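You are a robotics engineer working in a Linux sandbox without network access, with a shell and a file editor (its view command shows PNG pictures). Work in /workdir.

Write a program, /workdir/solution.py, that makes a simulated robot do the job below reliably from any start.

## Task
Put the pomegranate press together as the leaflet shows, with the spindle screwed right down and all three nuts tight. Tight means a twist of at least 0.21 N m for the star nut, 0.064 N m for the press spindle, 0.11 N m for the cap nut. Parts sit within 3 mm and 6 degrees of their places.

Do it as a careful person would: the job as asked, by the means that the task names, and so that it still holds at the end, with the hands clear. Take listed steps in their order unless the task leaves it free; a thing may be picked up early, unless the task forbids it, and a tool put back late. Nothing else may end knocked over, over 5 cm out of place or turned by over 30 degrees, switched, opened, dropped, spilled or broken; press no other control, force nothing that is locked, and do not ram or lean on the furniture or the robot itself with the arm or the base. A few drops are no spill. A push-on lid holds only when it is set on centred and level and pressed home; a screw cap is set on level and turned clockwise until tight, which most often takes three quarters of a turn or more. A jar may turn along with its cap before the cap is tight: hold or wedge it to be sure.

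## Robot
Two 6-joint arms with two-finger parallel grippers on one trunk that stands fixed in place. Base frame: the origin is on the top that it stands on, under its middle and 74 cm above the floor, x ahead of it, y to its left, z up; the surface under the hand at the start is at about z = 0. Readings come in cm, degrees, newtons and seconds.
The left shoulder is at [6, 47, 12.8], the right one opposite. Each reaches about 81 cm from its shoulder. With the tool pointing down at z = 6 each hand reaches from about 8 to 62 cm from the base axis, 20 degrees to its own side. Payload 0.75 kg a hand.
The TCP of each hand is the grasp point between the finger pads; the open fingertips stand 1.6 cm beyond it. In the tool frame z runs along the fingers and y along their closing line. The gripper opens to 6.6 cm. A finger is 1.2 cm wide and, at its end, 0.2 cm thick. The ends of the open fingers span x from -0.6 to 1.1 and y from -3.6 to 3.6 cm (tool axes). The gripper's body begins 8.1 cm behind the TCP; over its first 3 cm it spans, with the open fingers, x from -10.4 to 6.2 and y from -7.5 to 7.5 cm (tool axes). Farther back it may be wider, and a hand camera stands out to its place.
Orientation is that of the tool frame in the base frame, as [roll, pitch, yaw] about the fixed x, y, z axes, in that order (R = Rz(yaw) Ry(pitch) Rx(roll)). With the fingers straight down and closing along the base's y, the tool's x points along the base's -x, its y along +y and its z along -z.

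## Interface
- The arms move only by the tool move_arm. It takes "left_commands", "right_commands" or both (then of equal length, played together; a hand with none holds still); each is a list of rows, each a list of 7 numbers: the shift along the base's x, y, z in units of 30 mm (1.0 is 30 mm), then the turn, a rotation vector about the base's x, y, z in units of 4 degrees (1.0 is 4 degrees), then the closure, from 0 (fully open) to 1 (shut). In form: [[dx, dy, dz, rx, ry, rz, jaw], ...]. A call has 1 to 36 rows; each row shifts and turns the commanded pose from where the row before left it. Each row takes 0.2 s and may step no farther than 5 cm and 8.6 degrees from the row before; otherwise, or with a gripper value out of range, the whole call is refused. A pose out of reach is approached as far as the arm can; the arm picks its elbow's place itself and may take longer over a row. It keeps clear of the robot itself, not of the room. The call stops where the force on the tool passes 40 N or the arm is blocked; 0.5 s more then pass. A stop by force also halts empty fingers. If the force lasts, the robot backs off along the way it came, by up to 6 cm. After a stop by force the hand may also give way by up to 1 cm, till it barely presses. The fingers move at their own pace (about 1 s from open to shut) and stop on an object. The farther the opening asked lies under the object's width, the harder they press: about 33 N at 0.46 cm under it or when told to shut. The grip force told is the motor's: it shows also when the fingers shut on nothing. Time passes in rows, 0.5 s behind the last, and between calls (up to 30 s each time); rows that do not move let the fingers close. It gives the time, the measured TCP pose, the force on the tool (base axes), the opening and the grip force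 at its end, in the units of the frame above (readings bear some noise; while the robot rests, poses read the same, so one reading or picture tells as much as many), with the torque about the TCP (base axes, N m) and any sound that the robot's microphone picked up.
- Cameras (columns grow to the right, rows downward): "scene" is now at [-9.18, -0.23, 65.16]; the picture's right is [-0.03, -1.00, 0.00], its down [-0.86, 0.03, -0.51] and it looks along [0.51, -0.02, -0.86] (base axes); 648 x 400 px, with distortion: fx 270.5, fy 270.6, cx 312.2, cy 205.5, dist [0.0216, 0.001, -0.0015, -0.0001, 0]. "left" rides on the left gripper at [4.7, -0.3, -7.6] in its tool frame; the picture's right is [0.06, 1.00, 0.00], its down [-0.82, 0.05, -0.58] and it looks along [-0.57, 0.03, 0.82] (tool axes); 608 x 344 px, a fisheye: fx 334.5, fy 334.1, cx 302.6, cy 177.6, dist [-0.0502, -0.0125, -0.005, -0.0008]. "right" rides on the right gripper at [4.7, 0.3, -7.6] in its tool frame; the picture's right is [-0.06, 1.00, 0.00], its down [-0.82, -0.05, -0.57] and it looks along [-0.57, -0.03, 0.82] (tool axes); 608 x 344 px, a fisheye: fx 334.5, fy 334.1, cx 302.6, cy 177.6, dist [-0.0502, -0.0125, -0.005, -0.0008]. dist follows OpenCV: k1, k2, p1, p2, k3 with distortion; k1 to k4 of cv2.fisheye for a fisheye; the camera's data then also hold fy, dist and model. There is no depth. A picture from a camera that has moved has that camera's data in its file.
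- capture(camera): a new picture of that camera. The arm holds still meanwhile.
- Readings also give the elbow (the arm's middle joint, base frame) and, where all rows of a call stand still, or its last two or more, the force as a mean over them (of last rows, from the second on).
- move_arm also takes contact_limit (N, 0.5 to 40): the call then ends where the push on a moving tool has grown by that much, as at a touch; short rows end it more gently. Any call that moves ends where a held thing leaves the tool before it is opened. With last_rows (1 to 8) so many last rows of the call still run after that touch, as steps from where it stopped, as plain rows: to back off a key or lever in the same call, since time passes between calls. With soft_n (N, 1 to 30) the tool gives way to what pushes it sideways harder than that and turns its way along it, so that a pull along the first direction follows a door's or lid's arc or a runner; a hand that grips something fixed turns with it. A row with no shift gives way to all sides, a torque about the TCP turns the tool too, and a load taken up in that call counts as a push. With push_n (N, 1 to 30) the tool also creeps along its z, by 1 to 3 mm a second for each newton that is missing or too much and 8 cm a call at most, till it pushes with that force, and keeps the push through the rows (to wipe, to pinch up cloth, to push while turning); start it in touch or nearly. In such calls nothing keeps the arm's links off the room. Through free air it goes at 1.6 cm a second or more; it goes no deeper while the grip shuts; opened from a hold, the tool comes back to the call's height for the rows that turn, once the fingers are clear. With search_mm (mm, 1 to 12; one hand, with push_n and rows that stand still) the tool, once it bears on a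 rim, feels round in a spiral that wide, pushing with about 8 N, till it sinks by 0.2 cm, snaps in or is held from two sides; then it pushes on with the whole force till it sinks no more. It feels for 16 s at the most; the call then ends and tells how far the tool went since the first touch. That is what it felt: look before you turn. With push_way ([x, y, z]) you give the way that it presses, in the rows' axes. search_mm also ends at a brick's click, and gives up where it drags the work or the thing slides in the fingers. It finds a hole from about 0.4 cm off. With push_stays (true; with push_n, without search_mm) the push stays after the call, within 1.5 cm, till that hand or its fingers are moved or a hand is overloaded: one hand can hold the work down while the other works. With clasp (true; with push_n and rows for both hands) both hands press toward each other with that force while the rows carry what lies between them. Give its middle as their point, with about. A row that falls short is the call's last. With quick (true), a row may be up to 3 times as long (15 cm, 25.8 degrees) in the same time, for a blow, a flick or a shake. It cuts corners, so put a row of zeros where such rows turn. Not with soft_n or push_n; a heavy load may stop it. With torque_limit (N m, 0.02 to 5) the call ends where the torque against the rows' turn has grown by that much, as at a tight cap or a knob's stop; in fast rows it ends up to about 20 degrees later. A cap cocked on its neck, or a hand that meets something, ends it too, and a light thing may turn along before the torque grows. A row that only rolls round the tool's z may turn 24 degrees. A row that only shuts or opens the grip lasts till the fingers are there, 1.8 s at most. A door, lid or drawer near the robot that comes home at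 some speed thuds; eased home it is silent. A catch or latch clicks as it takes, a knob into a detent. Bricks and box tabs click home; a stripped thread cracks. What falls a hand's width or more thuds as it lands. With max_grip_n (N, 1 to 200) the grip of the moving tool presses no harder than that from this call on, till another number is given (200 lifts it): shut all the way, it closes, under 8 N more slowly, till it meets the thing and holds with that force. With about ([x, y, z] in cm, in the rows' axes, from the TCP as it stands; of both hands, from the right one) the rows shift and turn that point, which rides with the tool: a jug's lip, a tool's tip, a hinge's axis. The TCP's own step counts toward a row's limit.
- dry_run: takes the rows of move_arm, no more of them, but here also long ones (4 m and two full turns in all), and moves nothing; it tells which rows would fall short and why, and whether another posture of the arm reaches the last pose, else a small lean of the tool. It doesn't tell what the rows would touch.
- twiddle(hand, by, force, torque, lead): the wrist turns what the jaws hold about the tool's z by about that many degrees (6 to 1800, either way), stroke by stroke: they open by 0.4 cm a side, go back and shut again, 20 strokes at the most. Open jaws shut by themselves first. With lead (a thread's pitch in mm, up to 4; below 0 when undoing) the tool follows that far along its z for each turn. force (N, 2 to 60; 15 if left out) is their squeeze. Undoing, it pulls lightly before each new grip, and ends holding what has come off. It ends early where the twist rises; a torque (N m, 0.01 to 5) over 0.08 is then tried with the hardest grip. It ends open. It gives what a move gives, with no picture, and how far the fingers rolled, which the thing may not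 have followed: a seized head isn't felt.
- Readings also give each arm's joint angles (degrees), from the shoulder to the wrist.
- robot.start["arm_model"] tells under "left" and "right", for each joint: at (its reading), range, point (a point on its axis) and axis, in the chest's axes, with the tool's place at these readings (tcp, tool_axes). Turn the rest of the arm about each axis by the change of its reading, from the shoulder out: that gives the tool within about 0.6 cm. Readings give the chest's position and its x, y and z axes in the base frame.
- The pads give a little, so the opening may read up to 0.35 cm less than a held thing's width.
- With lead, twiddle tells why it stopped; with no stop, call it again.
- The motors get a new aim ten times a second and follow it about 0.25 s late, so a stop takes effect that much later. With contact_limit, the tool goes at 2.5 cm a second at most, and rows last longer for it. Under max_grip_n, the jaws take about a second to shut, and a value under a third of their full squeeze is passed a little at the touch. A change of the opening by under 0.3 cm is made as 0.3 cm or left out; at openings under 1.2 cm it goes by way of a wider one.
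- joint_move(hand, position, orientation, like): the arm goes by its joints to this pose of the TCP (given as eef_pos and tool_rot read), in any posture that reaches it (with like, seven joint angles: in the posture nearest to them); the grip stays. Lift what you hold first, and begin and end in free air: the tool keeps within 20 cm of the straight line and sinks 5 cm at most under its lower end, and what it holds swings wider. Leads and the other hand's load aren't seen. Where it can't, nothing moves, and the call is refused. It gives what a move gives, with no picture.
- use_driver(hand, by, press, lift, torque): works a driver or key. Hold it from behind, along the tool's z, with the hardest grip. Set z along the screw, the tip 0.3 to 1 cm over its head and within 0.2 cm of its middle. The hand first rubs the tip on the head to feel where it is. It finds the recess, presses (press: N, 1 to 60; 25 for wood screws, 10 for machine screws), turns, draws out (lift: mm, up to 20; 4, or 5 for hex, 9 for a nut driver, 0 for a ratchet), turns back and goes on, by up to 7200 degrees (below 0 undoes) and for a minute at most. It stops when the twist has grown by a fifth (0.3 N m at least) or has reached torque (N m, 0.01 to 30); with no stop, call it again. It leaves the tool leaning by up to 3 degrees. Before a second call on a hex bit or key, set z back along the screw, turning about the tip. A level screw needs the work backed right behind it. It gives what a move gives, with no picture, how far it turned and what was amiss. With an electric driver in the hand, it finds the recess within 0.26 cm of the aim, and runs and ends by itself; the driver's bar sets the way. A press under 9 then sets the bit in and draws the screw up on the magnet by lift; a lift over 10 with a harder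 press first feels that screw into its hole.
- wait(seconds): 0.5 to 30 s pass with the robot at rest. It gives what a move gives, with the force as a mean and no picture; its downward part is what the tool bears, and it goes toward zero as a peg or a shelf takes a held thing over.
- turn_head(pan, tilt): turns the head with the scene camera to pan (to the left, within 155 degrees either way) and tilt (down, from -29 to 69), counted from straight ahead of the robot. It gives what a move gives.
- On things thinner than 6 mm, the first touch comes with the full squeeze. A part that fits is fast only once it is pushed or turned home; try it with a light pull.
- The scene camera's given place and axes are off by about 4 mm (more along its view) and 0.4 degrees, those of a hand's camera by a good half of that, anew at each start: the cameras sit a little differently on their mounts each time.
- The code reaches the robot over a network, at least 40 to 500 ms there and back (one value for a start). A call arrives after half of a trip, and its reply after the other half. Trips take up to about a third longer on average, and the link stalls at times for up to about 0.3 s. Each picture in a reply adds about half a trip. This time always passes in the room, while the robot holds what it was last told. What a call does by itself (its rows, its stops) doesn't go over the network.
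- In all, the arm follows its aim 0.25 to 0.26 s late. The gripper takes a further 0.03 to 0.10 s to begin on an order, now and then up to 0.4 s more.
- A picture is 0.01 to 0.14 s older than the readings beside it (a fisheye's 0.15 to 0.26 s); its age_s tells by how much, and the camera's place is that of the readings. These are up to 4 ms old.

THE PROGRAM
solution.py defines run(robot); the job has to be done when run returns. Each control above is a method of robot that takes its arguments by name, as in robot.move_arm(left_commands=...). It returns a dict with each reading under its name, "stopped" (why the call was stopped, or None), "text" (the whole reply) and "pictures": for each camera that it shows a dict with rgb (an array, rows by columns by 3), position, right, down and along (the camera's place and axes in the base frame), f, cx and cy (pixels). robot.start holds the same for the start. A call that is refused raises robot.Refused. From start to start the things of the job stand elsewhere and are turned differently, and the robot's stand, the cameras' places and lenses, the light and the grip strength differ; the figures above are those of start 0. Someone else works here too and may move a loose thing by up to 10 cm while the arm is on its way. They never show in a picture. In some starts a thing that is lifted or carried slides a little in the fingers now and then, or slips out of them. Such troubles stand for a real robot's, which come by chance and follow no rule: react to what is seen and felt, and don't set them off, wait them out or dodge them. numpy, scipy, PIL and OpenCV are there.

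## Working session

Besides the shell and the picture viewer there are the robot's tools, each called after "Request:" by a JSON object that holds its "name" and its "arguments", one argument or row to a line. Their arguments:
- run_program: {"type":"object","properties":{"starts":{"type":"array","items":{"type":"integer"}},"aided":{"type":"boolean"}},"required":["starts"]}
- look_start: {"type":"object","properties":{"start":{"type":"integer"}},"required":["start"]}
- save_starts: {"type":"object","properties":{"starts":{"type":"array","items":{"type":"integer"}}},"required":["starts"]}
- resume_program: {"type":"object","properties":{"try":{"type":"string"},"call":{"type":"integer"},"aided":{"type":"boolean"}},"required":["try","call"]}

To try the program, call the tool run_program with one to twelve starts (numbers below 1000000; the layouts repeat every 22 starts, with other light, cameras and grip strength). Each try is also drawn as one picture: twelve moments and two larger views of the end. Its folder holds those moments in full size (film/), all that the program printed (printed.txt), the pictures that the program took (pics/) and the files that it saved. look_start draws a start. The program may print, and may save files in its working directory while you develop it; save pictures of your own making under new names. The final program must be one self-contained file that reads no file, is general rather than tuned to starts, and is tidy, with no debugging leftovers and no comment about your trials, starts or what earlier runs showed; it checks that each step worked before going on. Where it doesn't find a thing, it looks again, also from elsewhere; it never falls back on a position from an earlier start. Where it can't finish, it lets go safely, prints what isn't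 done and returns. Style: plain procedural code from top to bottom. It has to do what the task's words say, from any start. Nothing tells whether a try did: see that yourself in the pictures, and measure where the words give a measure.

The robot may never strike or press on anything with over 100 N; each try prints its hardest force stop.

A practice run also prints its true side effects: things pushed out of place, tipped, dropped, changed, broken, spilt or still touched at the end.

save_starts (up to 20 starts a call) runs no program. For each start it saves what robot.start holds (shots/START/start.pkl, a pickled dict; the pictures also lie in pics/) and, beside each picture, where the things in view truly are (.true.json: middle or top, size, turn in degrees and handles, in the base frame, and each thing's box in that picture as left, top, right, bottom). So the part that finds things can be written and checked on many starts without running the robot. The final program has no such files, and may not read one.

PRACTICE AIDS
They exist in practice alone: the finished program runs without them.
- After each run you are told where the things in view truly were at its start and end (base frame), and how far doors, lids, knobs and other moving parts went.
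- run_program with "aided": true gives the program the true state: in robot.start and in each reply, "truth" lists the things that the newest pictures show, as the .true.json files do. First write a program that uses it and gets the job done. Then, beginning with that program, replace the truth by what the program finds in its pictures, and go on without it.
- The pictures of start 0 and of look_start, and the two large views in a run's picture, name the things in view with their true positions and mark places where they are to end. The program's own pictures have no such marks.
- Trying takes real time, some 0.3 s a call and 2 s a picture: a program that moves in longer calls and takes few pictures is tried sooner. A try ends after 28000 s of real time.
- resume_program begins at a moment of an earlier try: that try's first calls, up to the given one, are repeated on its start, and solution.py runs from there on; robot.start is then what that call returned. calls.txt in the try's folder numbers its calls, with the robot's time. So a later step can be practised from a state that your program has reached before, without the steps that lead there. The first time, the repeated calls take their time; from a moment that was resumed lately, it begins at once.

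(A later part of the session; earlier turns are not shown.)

```bash
cd /workdir; wc -l src/*.py; cat src/m_run.py
```

```text
   148 src/a_geo.py
   117 src/b_solid.py
    66 src/c_arm.py
   154 src/d_fit.py
   167 src/e_parts.py
   157 src/f_room.py
   223 src/g_move.py
   161 src/h_look.py
   458 src/i_find.py
   192 src/j_take.py
   388 src/k_put.py
   143 src/l_move.py
   182 src/m_run.py
    89 src/x_bot.py
    93 src/x_cal.py
    12 src/x_cam.py
    46 src/x_dev.py
    33 src/x_kin.py
    97 src/x_tail.py
    33 src/x_view.py
  2959 total
from l_move import *
# ---------------------------------------------------------------- the job

STEPS = ["cup", "catcher", "pan", "disc", "basket", "plunger", "tube 1", "tube 2", "bar", "washer 1", "washer 2",
         "star 1", "star 2", "spindle", "grip", "cap"]


def new_thing(name, holder):
    kind = name.split()[0]
    thing = frame(flat(100, 0), shape=SHAPES[kind])
    vars(thing).update(name=name, kind=kind, number=int(name.endswith("2")), holder=holder, seen=False, measured=False,
                       racked=kind in ("tube", "washer"), fallen=False, not_at=[], failed=[], done=False)
    return thing


def new_job(robot):
    base = new_thing("base", None)
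    things = {"base": base, **{name: new_thing(name, base) for name in ["leaflet", "rack"] + STEPS}}
    return Record(robot=robot, reply=robot.start, arms={side: new_arm(robot.start, side) for side in SHOULDER},
                  things=things, clutter=[(35, 0, 70, ROD_TOP)], head_shift=np.zeros(3), edge=0.0, wall=66.0)


def look_round(job):
    """Takes both arms out of the way and finds what is on the table."""
    for arm in job.arms.values():
        park(job, arm)
    for pan in (-30, 20, 0):
        if pan == 0 or not all(job.things[kind].seen for kind in LARGE):
            view = head_view(job, pan)
            survey(job, view)
    print('  survey', job.scores, [name for name, thing in job.things.items() if not thing.seen])  #DBG
    return view


def get_ready(job):
    """Finds everything, and calibrates the right arm and the head's camera on the base."""
    base, right = job.things["base"], job.arms["right"]
    for arm in job.arms.values():
        if not arm.aim_known:
            regain_aim(job, arm)
        park(job, arm)
    view = head_view(job)
    survey(job, view)
    if not all(job.things[kind].seen for kind in ("base", "leaflet", "rack")):
        view = look_round(job)
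    if not base.seen:
        raise Trouble("the base is not to be seen")
    print('  survey', job.scores, [name for name, thing in job.things.items() if not thing.seen])  #DBG
    calibrate_mount(job, right)
    before = base.T
    calibrate_arm(job, right, base, 7)
    shift = (base.T - before)[:3, 3] * (1, 1, 0)
    if norm(shift) < 2.5:
        job.head_shift += shift
        for other in [view.camera] + [thing for thing in job.things.values() if thing is not base and thing.seen]:
            other.T = shifted(other.T, shift)
    sweep(job, [job.things[name] for name in STEPS], 5)
    park(job, job.arms["left"])
    map_clutter(job, view)


def find(job, thing):
    """Looks for a part that has not been seen yet, or was not where it had been."""
    if thing.kind != "spindle":
        look_round(job)
    sweep(job, [thing], 28)
    if not thing.seen:
        thing.not_at.clear()
        raise Trouble(f"the {thing.name} is not to be found")
    look_round(job)


def move_aside(job, thing, score):
    """Takes the part to a place on the table where the right hand gets a better hold of it, if there is one."""
    right, left = job.arms["right"], job.arms["left"]
    park(job, right)
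    giver = left if thing.T[1, 3] > -10 else right
    if not giver.calibrated:
        calibrate_mount(job, giver)
        base, place = thing.holder, thing.holder.T
        plain = not thing.lying and thing.kind != "washer" and thing.T[2, 3] < 0.5
        calibrate_arm(job, giver, thing if plain else base, 5)
        base.T = place
    holds = [thing.spec] + [BY_THE_SHAFT] * (thing.kind == "spindle")
    better, way = best_of([choose_handover(job, giver, thing, spec) for spec in holds])
    print('  handover', giver.side, round(better, 2), way and (way[0].width, way[2][:2, 3]))  #DBG
    if better > max(score, 0):
        spec, T, place = way
        take(job, giver, thing, spec, T)
        set_down(job, giver, place)
        park(job, left)


def fetch(job, arm, thing):
    """Gets the part into the hand, so that it can be put on its seat."""
    if not thing.seen:
        find(job, thing)
    set_goal(thing)
    job.clutter = [post for post in job.clutter if norm(post[:2] - middle_of(thing.shape, thing.T)[:2]) > 5]
    score, T = choose_grasp(job, arm, thing, thing.T)
    print('  grasp', round(score, 2))  #DBG
    if score < 0.6:
        move_aside(job, thing, score)
        score, T = choose_grasp(job, arm, thing, thing.T)
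    if score <= 0:
        raise Trouble(f"the {thing.name} can't be taken")
    take(job, arm, thing, thing.spec, T)


def take_off(job, arm, thing):
    """Takes a part that is in the way off the base again, and stands it on the table."""
    thing.T, thing.parent, thing.measured, thing.done = world(thing), None, True, False
    fetch(job, arm, thing)
    free_hands(job)


def fit_part(job, thing):
    """Goes on with a part from wherever it is now: on the table, in the hand or on its seat."""
    arm, catcher, pan = job.arms["right"], job.things["catcher"], job.things["pan"]
    if is_loose(thing):
        if thing is catcher and pan.seen and world(pan)[2, 3] > 3:
            take_off(job, arm, pan)
        if thing.name == "tube 1":
            draw_base_near(job, arm)
        fetch(job, arm, thing)
    if arm.load is thing:
        put_on(job, arm)
    check_seated(job, arm, thing)
    if thing is pan and catcher.done:
        check_seated(job, arm, catcher)
    if thing.kind in THREADS:
        screw_down(job, arm, thing)
    thing.done = True


def free_hands(job):
    """Stands whatever is still held on the table, and takes the hands away."""
    for arm in job.arms.values():
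        if arm.load is not None:
            rise(job, arm, 3)
            for place in table_places(job, arm.load, [arm]):
                score, place = put_choice(job, arm, arm.load, inv(in_hand(arm)), place)
                if score > 1:
                    set_down(job, arm, place)
                    break
        elif arm.jaw == 1:
            set_gap(job, arm, min(arm.gap + 1.2, FULL_GAP))
        if clearance(surroundings(job, arm), hand_pose(arm)) < 0.5:
            rise(job, arm, 3.5)
        park(job, arm)


def keep_trying(job, step, *arguments):
    """Does a step, and after trouble begins it afresh. False if it does not work."""
    for attempt in range(8):
        try:
            if attempt:
                free_hands(job)
                look_round(job)
            step(job, *arguments)
            return True
        except Trouble as trouble:
            print(f"Trouble: {trouble}.")
            debug_trouble(job, *arguments)  #DBG
    return False


def left_over(job):
    return [name for name in STEPS if not job.things[name].done]


def run(robot):
    job = new_job(robot)
    if keep_trying(job, get_ready):
        mark(job, 'ready')  #DBG
        for _ in range(len(STEPS) + 6):
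            step = left_over(job)[:1]  #DBG
            if not left_over(job) or not keep_trying(job, fit_part, job.things[left_over(job)[0]]):
                break
            mark(job, step[0])  #DBG
    keep_trying(job, free_hands)
    print("Not fitted: " + ", ".join(left_over(job)) + "." if left_over(job) else "The press is put together.")
```

```bash
cd /workdir; cat src/l_move.py; cat src/j_take.py
```

```text
from k_put import *
# ---------------------------------------------------------------- moving things on the table


def free_places(job, things, places, margin):
    """Those of the places (moves of the things) that keep this far from all else, with the room that is left."""
    others = [other for other in job.things.values() if other.seen and not any(other is thing for thing in things)
              and not any(other is arm.load for arm in job.arms.values())]
    posts = np.array(ROBOT_POSTS + job.clutter + [post for other in others for post in posts_of(other)])
    own = np.array([post for thing in things for post in posts_of(thing)])
    found = []
    for move in places:
        xy = apply(move, own[:, :3] * (1, 1, 0))[:, :2]
        gap = (norm(xy[:, None] - posts[:, :2]) - posts[:, 2] - own[:, 2:3]).min()
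        gap = min(gap, (xy[:, 1] - own[:, 2]).min() - job.edge)
        if gap > margin:
            found.append((gap, move))
    return found


def table_places(job, thing, arms):
    """Free places on the table for the part, those that suit these arms best first."""
    rest = LOOKS[thing.kind].rest if thing.lying else np.eye(4)
    model = frame(rest, shape=thing.shape)
    turns = range(0, 360, 30) if thing.lying or is_keyed(thing) else (0,)
    moves = [flat(x, y, 0, turn) for x in np.arange(10, 46, 1.5) for y in np.arange(-48, 19, 1.5) for turn in turns]
    strain = lambda T: max(abs(norm((T[:3, 3] - SHOULDER[arm.side])[:2]) - 36) - 3 * (arm.side == "left") for arm in arms)
    thing.seen = False
    places = free_places(job, [model], [move for move in moves if strain(move) < 30], 1.0)
    thing.seen = True
    places = [move @ rest for gap, move in sorted(places, key=lambda place: strain(place[1]) - 2.5 * min(place[0], 4))]
    return places[:12] + places[12:300:7]


def put_grasp(thing, grasp):
    """A washer is let go with the fingertips on the table, however it sits between them."""
    spec = PARTS["loose washer"]
    return grasp_pose(spec, spec.grips[0], 0) if thing.kind == "washer" else grasp


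def put_choice(job, arm, thing, grasp, place):
    """The best way to stand the part at a place with this grasp: (ease, the part's pose)."""
    room, grasp = surroundings(job, arm, [thing], thing.spec.opening, load=False), put_grasp(thing, grasp)
    poses = [place @ spin(turn) for turn in range(0, 360, 360 if is_keyed(thing) else 15 if thing.lying else 30)]
    return best_of([(ease(arm, room, [raised(T @ grasp, h) for h in (0, 3, 7)]), T) for T in poses])


def choose_handover(job, giver, thing, spec):
    """A pose for the giver to take the part, and a place on the table from which the right arm can put it on."""
    taker = job.arms["right"]
    leans = (90, -90, 70, -70, 110, -110, 130, -130, 50, -50) if thing.lying else (0, 10, 20, -10, 30, -20, 40, -30)
    picks = [(*best_of(pick_choices(job, giver, thing, spec, grasp_pose(spec, grip, lean), thing.T)), rank)
             for rank, lean in enumerate(leans) for grip in spec.grips]
    picks = sorted([(score * 0.9 ** rank, T) for score, T, rank in picks if score > 0], key=lambda pick: -pick[0])[:12]
    choices = []
    for place in table_places(job, thing, [giver, taker]) if picks else []:
        ways = [(min(score, put), T, there) for score, T in picks
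                for put, there in [put_choice(job, giver, thing, inv(thing.T) @ T, place)]]
        score, T, there = best_of(ways)
        if score > 0:
            choices.append((min(score, choose_grasp(job, taker, thing, there)[0]), (spec, T, there)))
            if choices[-1][0] > 2.2 - 0.05 * len(choices):
                break
    return best_of(choices)


def set_down(job, arm, place):
    """Stands the held part on the table at this pose and lets go of it."""
    thing = arm.load
    travel(job, arm, raised(place @ put_grasp(thing, inv(in_hand(arm))), 4))
    measure_held(job, arm, hand_view(job, arm), True)
    goal = place @ put_grasp(thing, inv(in_hand(arm)))
    settle(job, arm, raised(goal, 1.2), tolerance=0.3)
    slide(job, arm, raised(goal, -0.35), 0.3, free=False)
    relax(job, arm)
    thing.T, thing.parent, arm.load = shifted(place, (world(thing) - place)[:3, 3] * (1, 1, 0)), None, None
    set_gap(job, arm, thing.spec.opening)
    rise(job, arm, 3)


def base_strain(T):
    """By how much a base at T is too far off for the right arm to screw its parts on."""
    away = norm(apply(T, [(RODS[0], 0, 0), (RODS[1], 0, 0), (0, 0, 0)])[:, :2] - SHOULDER["right"][:2])
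    return (away - (51.5, 51.5, 48.5)).max()


def towed(T, rod, pull):
    """The pose of a base at T once it is drawn by a rod. It swings round behind that rod like a trailer."""
    for step in [pull / 6] * 6:
        hitch = apply(T, (rod, 0, 0))
        lever = hitch - apply(T, (0, -2.5, 0))
        turn = np.degrees(np.cross(lever, step)[2] / (lever @ lever + 56))
        T = pose(hitch + step) @ spin(turn) @ pose(-hitch) @ T
    return T


def choose_drag(job, arm):
    """A rod, a pose for the tool on it, and a pull that brings the base within easy reach."""
    base, drags = job.things["base"], []
    for rod, pull in itertools.product(RODS, lattice((-10, 4), (-10, 4), (0, 0), 1)):
        goal = towed(base.T, rod, pull)
        if base_strain(goal) < -0.7:
            for gap, move in free_places(job, with_parts(job, base), [goal @ inv(base.T)], 0.3):
                drags.append((norm((goal - base.T)[:3, 3]) + abs(yaw_of(move)) / 6 - min(gap, 2.5), rod, pull, move))
    room, far = surroundings(job, arm, gap=2.6), surroundings(job, arm, with_parts(job, base), 2.6)
    for _, rod, pull, move in sorted(drags, key=lambda drag: drag[0])[:25]:
        choices = []
        for (z, lean), azimuth in itertools.product(((9.5, 35), (9.5, -35), (11, 20), (13, 0)), range(0, 360, 15)):
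            T = base.T @ grasp_pose(PARTS["tube"], (rod, 0, z, azimuth), lean)
            score = ease(arm, room, [raised(T, h) for h in (0, 4, 22 - z)])
            if score > 0 and ease(arm, far, [shifted(T, pull)]) > 0 and clearance(room, inv(move) @ shifted(T, pull)) > 0.3:
                choices.append((score + abs(T[:3, 1] @ unit(pull)) - 0.2 * z, T))
        if choices:
            return rod, best_of(choices)[1], pull
    raise Trouble("the base can't be brought within reach")


def draw_base_near(job, arm):
    """Slides the base by one of its rods where it stands too far off."""
    base = job.things["base"]
    for _ in range(3):
        if base_strain(base.T) < 0:
            return
        rod, T, pull = choose_drag(job, arm)
        grasp = inv(base.T) @ T
        set_gap(job, arm, 2.6)
        travel(job, arm, raised(T, 22 - T[2, 3]))
        measure_base(job, arm, hand_view(job, arm), 0.7)
        T = base.T @ grasp
        slide(job, arm, T, 0.6)
        settle(job, arm, T, tolerance=0.15)
        set_gap(job, arm, 0)
        slide(job, arm, shifted(T, pull + 0.5 * unit(pull)), 0.2)
        relax(job, arm)
        print('  dragged', rod, pull, as_six(base.T)[[0, 1, 5]], end=' ')  #DBG
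        base.T = towed(base.T, rod, (hand_pose(arm) - T)[:3, 3] * (1, 1, 0))
        set_gap(job, arm, 2.6)
        rise(job, arm, 22 - T[2, 3])
        print(as_six(base.T)[[0, 1, 5]], end=' ')  #DBG
        match = follow_base(job, hand_view(job, arm), 2.5, range(-20, 21, 4))
        print(round(match, 2), as_six(base.T)[[0, 1, 5]], base_strain(base.T))  #DBG
        if match < 0.25:
            raise Trouble("the base is not where it was drawn")
from i_find import *
# ---------------------------------------------------------------- how each part is held and where it goes


def part(width, pinch, grips, seats, entry, turn=15, force=200, opening=2.0, leans=(0, 10, 20, 30, 40, -10, -20),
         lift=1.5, slack=0.0):
    """width: across the fingers; pinch: the point between the pads that does the gripping; grips: (x, y, z, azimuth) on
    the part; seats: its places on the base; entry: the height at which it meets its guide; turn: its symmetry;
    slack: how far over its seat it is let go."""
    return Record(width=width, pinch=np.array(pinch, float), grips=grips, seats=seats, entry=entry, turn=turn,
                  force=force, opening=min(width + opening, FULL_GAP), leans=leans, lift=lift, slack=slack)


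def on_rods(z):
    return [(x, 0, z) for x in RODS]


BESIDE_EARS = [(*xy, 1.2, bearing(xy) + side) for xy in circle(4.56, 12)[[1, 5, 7, 11]] for side in (-90, 90)]
SLANTS = (45, 55, 35, 65, 25, -45, -55, -35, -65)
PARTS = {
    "cup": part(4.72, (0.3, 0, 0.5), [(0, 0, 2.9, 0)], [(*CUP_RING, 1.4)], 1.7, force=12),
    "catcher": part(5.42, (0.3, 0, 0.7), [(0, 0, 1.9, 0)], [(*CUP_RING, 3.65)], 5.4, force=12),
    "pan": part(0.24, (0.4, 0, 1.05), BESIDE_EARS, [(0, 0, 6.2)], ROD_TOP, turn=360, leans=(0, 10, -10, 20)),
    "disc": part(5.44, (0.4, 0, 1.25), [(0, 0, 0.65, 0)], [(0, 0, 6.62)], 7.5, force=20, leans=(0, 8, -8)),
    "basket": part(0.23, (0.3, 0, 0.5), [(0, 2.95, 4.6, 0), (0, -2.95, 4.6, 0)], [(0, 0, 6.62)], 7.85),
    "plunger": part(1.6, (0.3, 0, 0.5), [(0, 0, 5.0, 0)], [(0, 0, 7.82)], 12.15, force=20),
    "tube": part(1.6, (0.3, 0, 0.5), [(0, 0, 5.2, 0), (0, 0, 7.5, 0)], on_rods(6.62), ROD_TOP, lift=3.5),
    "bar": part(3.18, (0.3, 0, 0.7), [(x, 0, 1.3, 0) for x in (0, -3, 3)], [(0, 0, 15.72)], ROD_TOP, turn=180),
    "washer": part(1.6, (0.45, 0, 1.3), [(0, 0, 0.1, 0)], on_rods(17.5), ROD_TOP, opening=1.2, slack=0.6),
    "star": part(3.0, (0.2, 0, 0.9), [(0, 0, 1.15, 90)], on_rods(17.7), ROD_TOP, turn=60, force=20, opening=1.6,
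                 leans=(0, 10, -10, 20), slack=0.9),
    "spindle": part(2.6, (0.3, 0, 0.9), [(0, 0, 5.0, 0)], [(0, 0, 13.8)], 17.5, opening=1.4, leans=SLANTS, lift=3.5,
                    slack=1.5),
    "grip": part(5.6, (0.3, 0, 1.25), [(0, 0, 0.65, 0)], [(0, 0, 19.8)], 22.0, turn=30, force=20, leans=(0, 8, -8)),
    "cap": part(2.2, (0.3, 0, 1.15), [(0, 0, 0.85, 0)], [(0, 0, 21.0)], 22.0, leans=(0, 10, -10), slack=0.65),
    "loose washer": part(1.6, (0.45, 0, 1.3), [(0, 0, 0.55, 0)], on_rods(17.5), ROD_TOP, opening=1.2, leans=(0,), slack=0.6),
    "lying tube": part(1.6, (0.3, 0, 1.15), [(0, 0, 5.2, 0)], on_rods(6.62), ROD_TOP, leans=SLANTS, lift=2.5),
}
BY_THE_SHAFT = part(1.13, (0.4, 0, 1.15), [(0, 0, z, 0) for z in (2.6, 1.9, 1.2)], [], 0, opening=1.0, lift=2.5)


def set_goal(thing):
    """Chooses how the part is to be held and where it goes, by how it stands now."""
    thing.lying = tilt_of(world(thing)) > 45 or thing.kind == "spindle"
    state = "lying " if thing.lying else "" if thing.racked else "loose "
    thing.spec = PARTS.get(state + thing.kind, PARTS[thing.kind])
    thing.seat = thing.spec.seats[thing.number]
    thing.depth = thing.spec.entry - thing.seat[2]
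    thing.hover = thing.depth + (2.8 if is_keyed(thing) else 1.8)


# ---------------------------------------------------------------- taking parts up


def grasp_pose(spec, grip, lean):
    """The tool's pose in the part's axes."""
    return tool_pose(grip[:3], grip[3], lean) @ pose(-spec.pinch)


def ease(arm, room, poses, floor=0.0):
    """How comfortable a set of tool poses is: below zero if one of them is blocked or out of reach."""
    if poses[0][2, 2] > -0.3 or apply(poses[0], room.hand[:, :3])[:, 2].min() < floor + 0.22:
        return -9.0
    angles = [motor_angles(arm, T) for T in poses]
    if not all(within_limits(q, 1.5) for q in angles):
        return -9.0
    slack = min(np.minimum(q - JOINT_LOW, JOINT_HIGH - q).min() for q in angles)
    gap = min(clearance(room, T) for T in poses)
    return gap + 0.1 if gap < 0.3 else min(gap, 1.5) + min(slack, 15) / 15 + 0.5 - max(abs(q[3]) for q in angles) / 180


def room_for(job, arm, thing, spec):
    """The surroundings of the open hand at a part. The fingers may reach into the pan once that is on the base."""
    pan = job.things["pan"]
    return surroundings(job, arm, [thing] + [pan] * pan.done, spec.opening, load=False)


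def pick_choices(job, arm, thing, spec, grasp, place):
    """The tool's poses that take the part from this place with this grasp. Those that have failed count less."""
    room, floor = room_for(job, arm, thing, spec), min(apply(place, thing.shape.corners)[:, 2].min(), 0)
    choices = []
    for turn in range(0, 360, spec.turn):
        T = place @ spin(turn) @ grasp
        failures = sum(norm(as_six(inv(T) @ failed) / (3, 3, 3, 25, 25, 40)) < 1 for failed in thing.failed)
        choices.append((ease(arm, room, [T, raised(T, 3), raised(T, 6)], floor) * 0.5 ** failures, T))
    return choices


def seat_choices(job, arm, thing, grasp):
    """The tool's poses that have the part on its seat with this grasp."""
    room = room_for(job, arm, thing, thing.spec)
    heights = np.linspace(1, thing.hover, 4)
    turns = range(0, 360, thing.spec.turn if is_keyed(thing) else 15)
    poses = [thing.holder.T @ pose(thing.seat) @ spin(turn) @ grasp for turn in turns]
    return [(ease(arm, room, [raised(T, h) for h in heights]), T) for T in poses]


def choose_grasp(job, arm, thing, place):
    """The tool's pose that takes the part from this place so that it can be put on its seat."""
    spec, choices = thing.spec, []
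    for rank, lean in enumerate(spec.leans):
        for order, grip in enumerate(spec.grips):
            grasp = grasp_pose(spec, grip, lean)
            score, T = best_of(pick_choices(job, arm, thing, spec, grasp, place))
            if score > 0:
                score = min(score, best_of(seat_choices(job, arm, thing, grasp))[0])
                choices.append((score * 0.9 ** rank * 0.99 ** order, T))
        if best_of(choices)[0] > 3 * 0.9 ** (rank + 1):
            break
    return best_of(choices)


def neighbours(job, thing):
    centre = world(thing)[:3, 3]
    return [other for other in job.things.values() if other is not thing and other.seen
            and norm(world(other)[:3, 3] - centre) < 25]


def measure_loose(job, arm, thing, radius, turns=(0,)):
    """Fits a loose part to a new picture; it counts as lost if it isn't there."""
    view, others = hand_view(job, arm), neighbours(job, thing)
    match, T = match_on_table(view, thing, thing.T, others, radius, turns)
    colour = colour_match(view, thing.kind, T, others, job.edge)
    print('  look', round(match, 2), round(colour, 2), (T - thing.T)[:3, 3], round(wrap(yaw_of(T) - yaw_of(thing.T))))  #DBG
    if match < (LOOKS[thing.kind].sure if radius > 1 else 0.12) or match * colour < 0.03:
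        raise lose_sight(thing)
    thing.T, thing.measured = T, True


def look_closely(job, arm, thing, T):
    """Measures the part from a pose like the one that is to take it."""
    set_gap(job, arm, FULL_GAP)
    if is_lying_spindle(thing):
        return measure_spindle(job, arm, thing)
    size = np.ptp(apply(thing.T, thing.shape.corners), axis=0).max()
    bring_camera(job, arm, middle_of(thing.shape, thing.T), 13 + 0.5 * size, T @ nod(max(0, 125 - tilt_of(T @ arm.mount))))
    if tilt_of(thing.T) > 20:
        turns = (-10, -5, 0, 5, 10, 173, 180, 187)
    else:
        turns = (0,) if thing.kind in ROUND else ANY_TURN.get(thing.kind, (-10, -5, 0, 5, 10))
    measure_loose(job, arm, thing, 2.8, turns)


def take(job, arm, thing, spec, T):
    """Looks at the part, grips it with the tool at about this pose, and lifts it."""
    grasp = inv(thing.T) @ T
    look_closely(job, arm, thing, T)
    score, T = best_of([(score - 0.02 * norm(rotvec(other @ inv(T))), other)
                        for score, other in pick_choices(job, arm, thing, spec, grasp, thing.T) if score > -0.1])
    if T is None:
        raise Trouble(f"the {thing.name} can't be taken that way")
    thing.failed.append(T)
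    grasp, before = inv(thing.T) @ T, thing.T
    set_gap(job, arm, spec.opening)
    top = apply(thing.T, thing.shape.corners)[:, 2].max()
    above = raised(T, max(top + 2.6 - T[2, 3], 2))
    approach(job, arm, above)
    settle(job, arm, above, tolerance=0.2)
    measure_loose(job, arm, thing, 0.8)
    T = raised(thing.T @ grasp, (before - thing.T)[2, 3] / 2)
    slide(job, arm, T, 0.5)
    settle(job, arm, T, spec.pinch, 0.12)
    measure_loose(job, arm, thing, 0.4)
    print('  at grasp', (inv(hand_pose(arm)) @ thing.T - inv(grasp))[:3, 3], miss(arm, T))  #DBG
    if norm(miss(arm, T, spec.pinch)[:3]) > 0.6:
        raise Trouble(f"the hand does not get to the {thing.name}")
    if spec is PARTS["loose washer"]:
        slide(job, arm, raised(T, -0.55), 0.15, free=False)
    lift = thing.spec.entry + 1 - thing.T[2, 3] if is_over_seat(thing) and thing.T[2, 3] > 1 else spec.lift
    pinch(job, arm, thing, spec, grasp)
    thing.failed.pop()
    thing.not_at.clear()
    rise(job, arm, max(lift, spec.lift))


def close_on(job, arm, thing, spec, force):
    """Shuts the fingers, and makes sure that they have the part between them."""
    set_gap(job, arm, 0, force)
    if not max(spec.width - (0.6 if thing.kind == "star" else 0.37), 0.1) < arm.gap < spec.width + 0.35:
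        set_gap(job, arm, spec.opening)
        raise Trouble(f"the fingers did not close on the {thing.name}")


def pinch(job, arm, thing, spec, grasp):
    """Takes hold of the part, which draws it into the middle between the fingers."""
    held = inv(hand_pose(arm)) @ world(thing)
    held[1, 3] -= apply(held @ grasp, spec.pinch)[1]
    close_on(job, arm, thing, spec, spec.force)
    print('  gap', arm.gap, job.reply[arm.side + '_finger_force'])  #DBG
    hold = frame(pose(spec.pinch) @ nod(bearing(held[[2, 0], 2])), parent=arm.hand)
    thing.T, thing.parent, thing.racked, thing.measured = inv(hold.T) @ held, hold, False, False
    arm.load, arm.load_gap, thing.held_match = thing, arm.gap, 1.0
```

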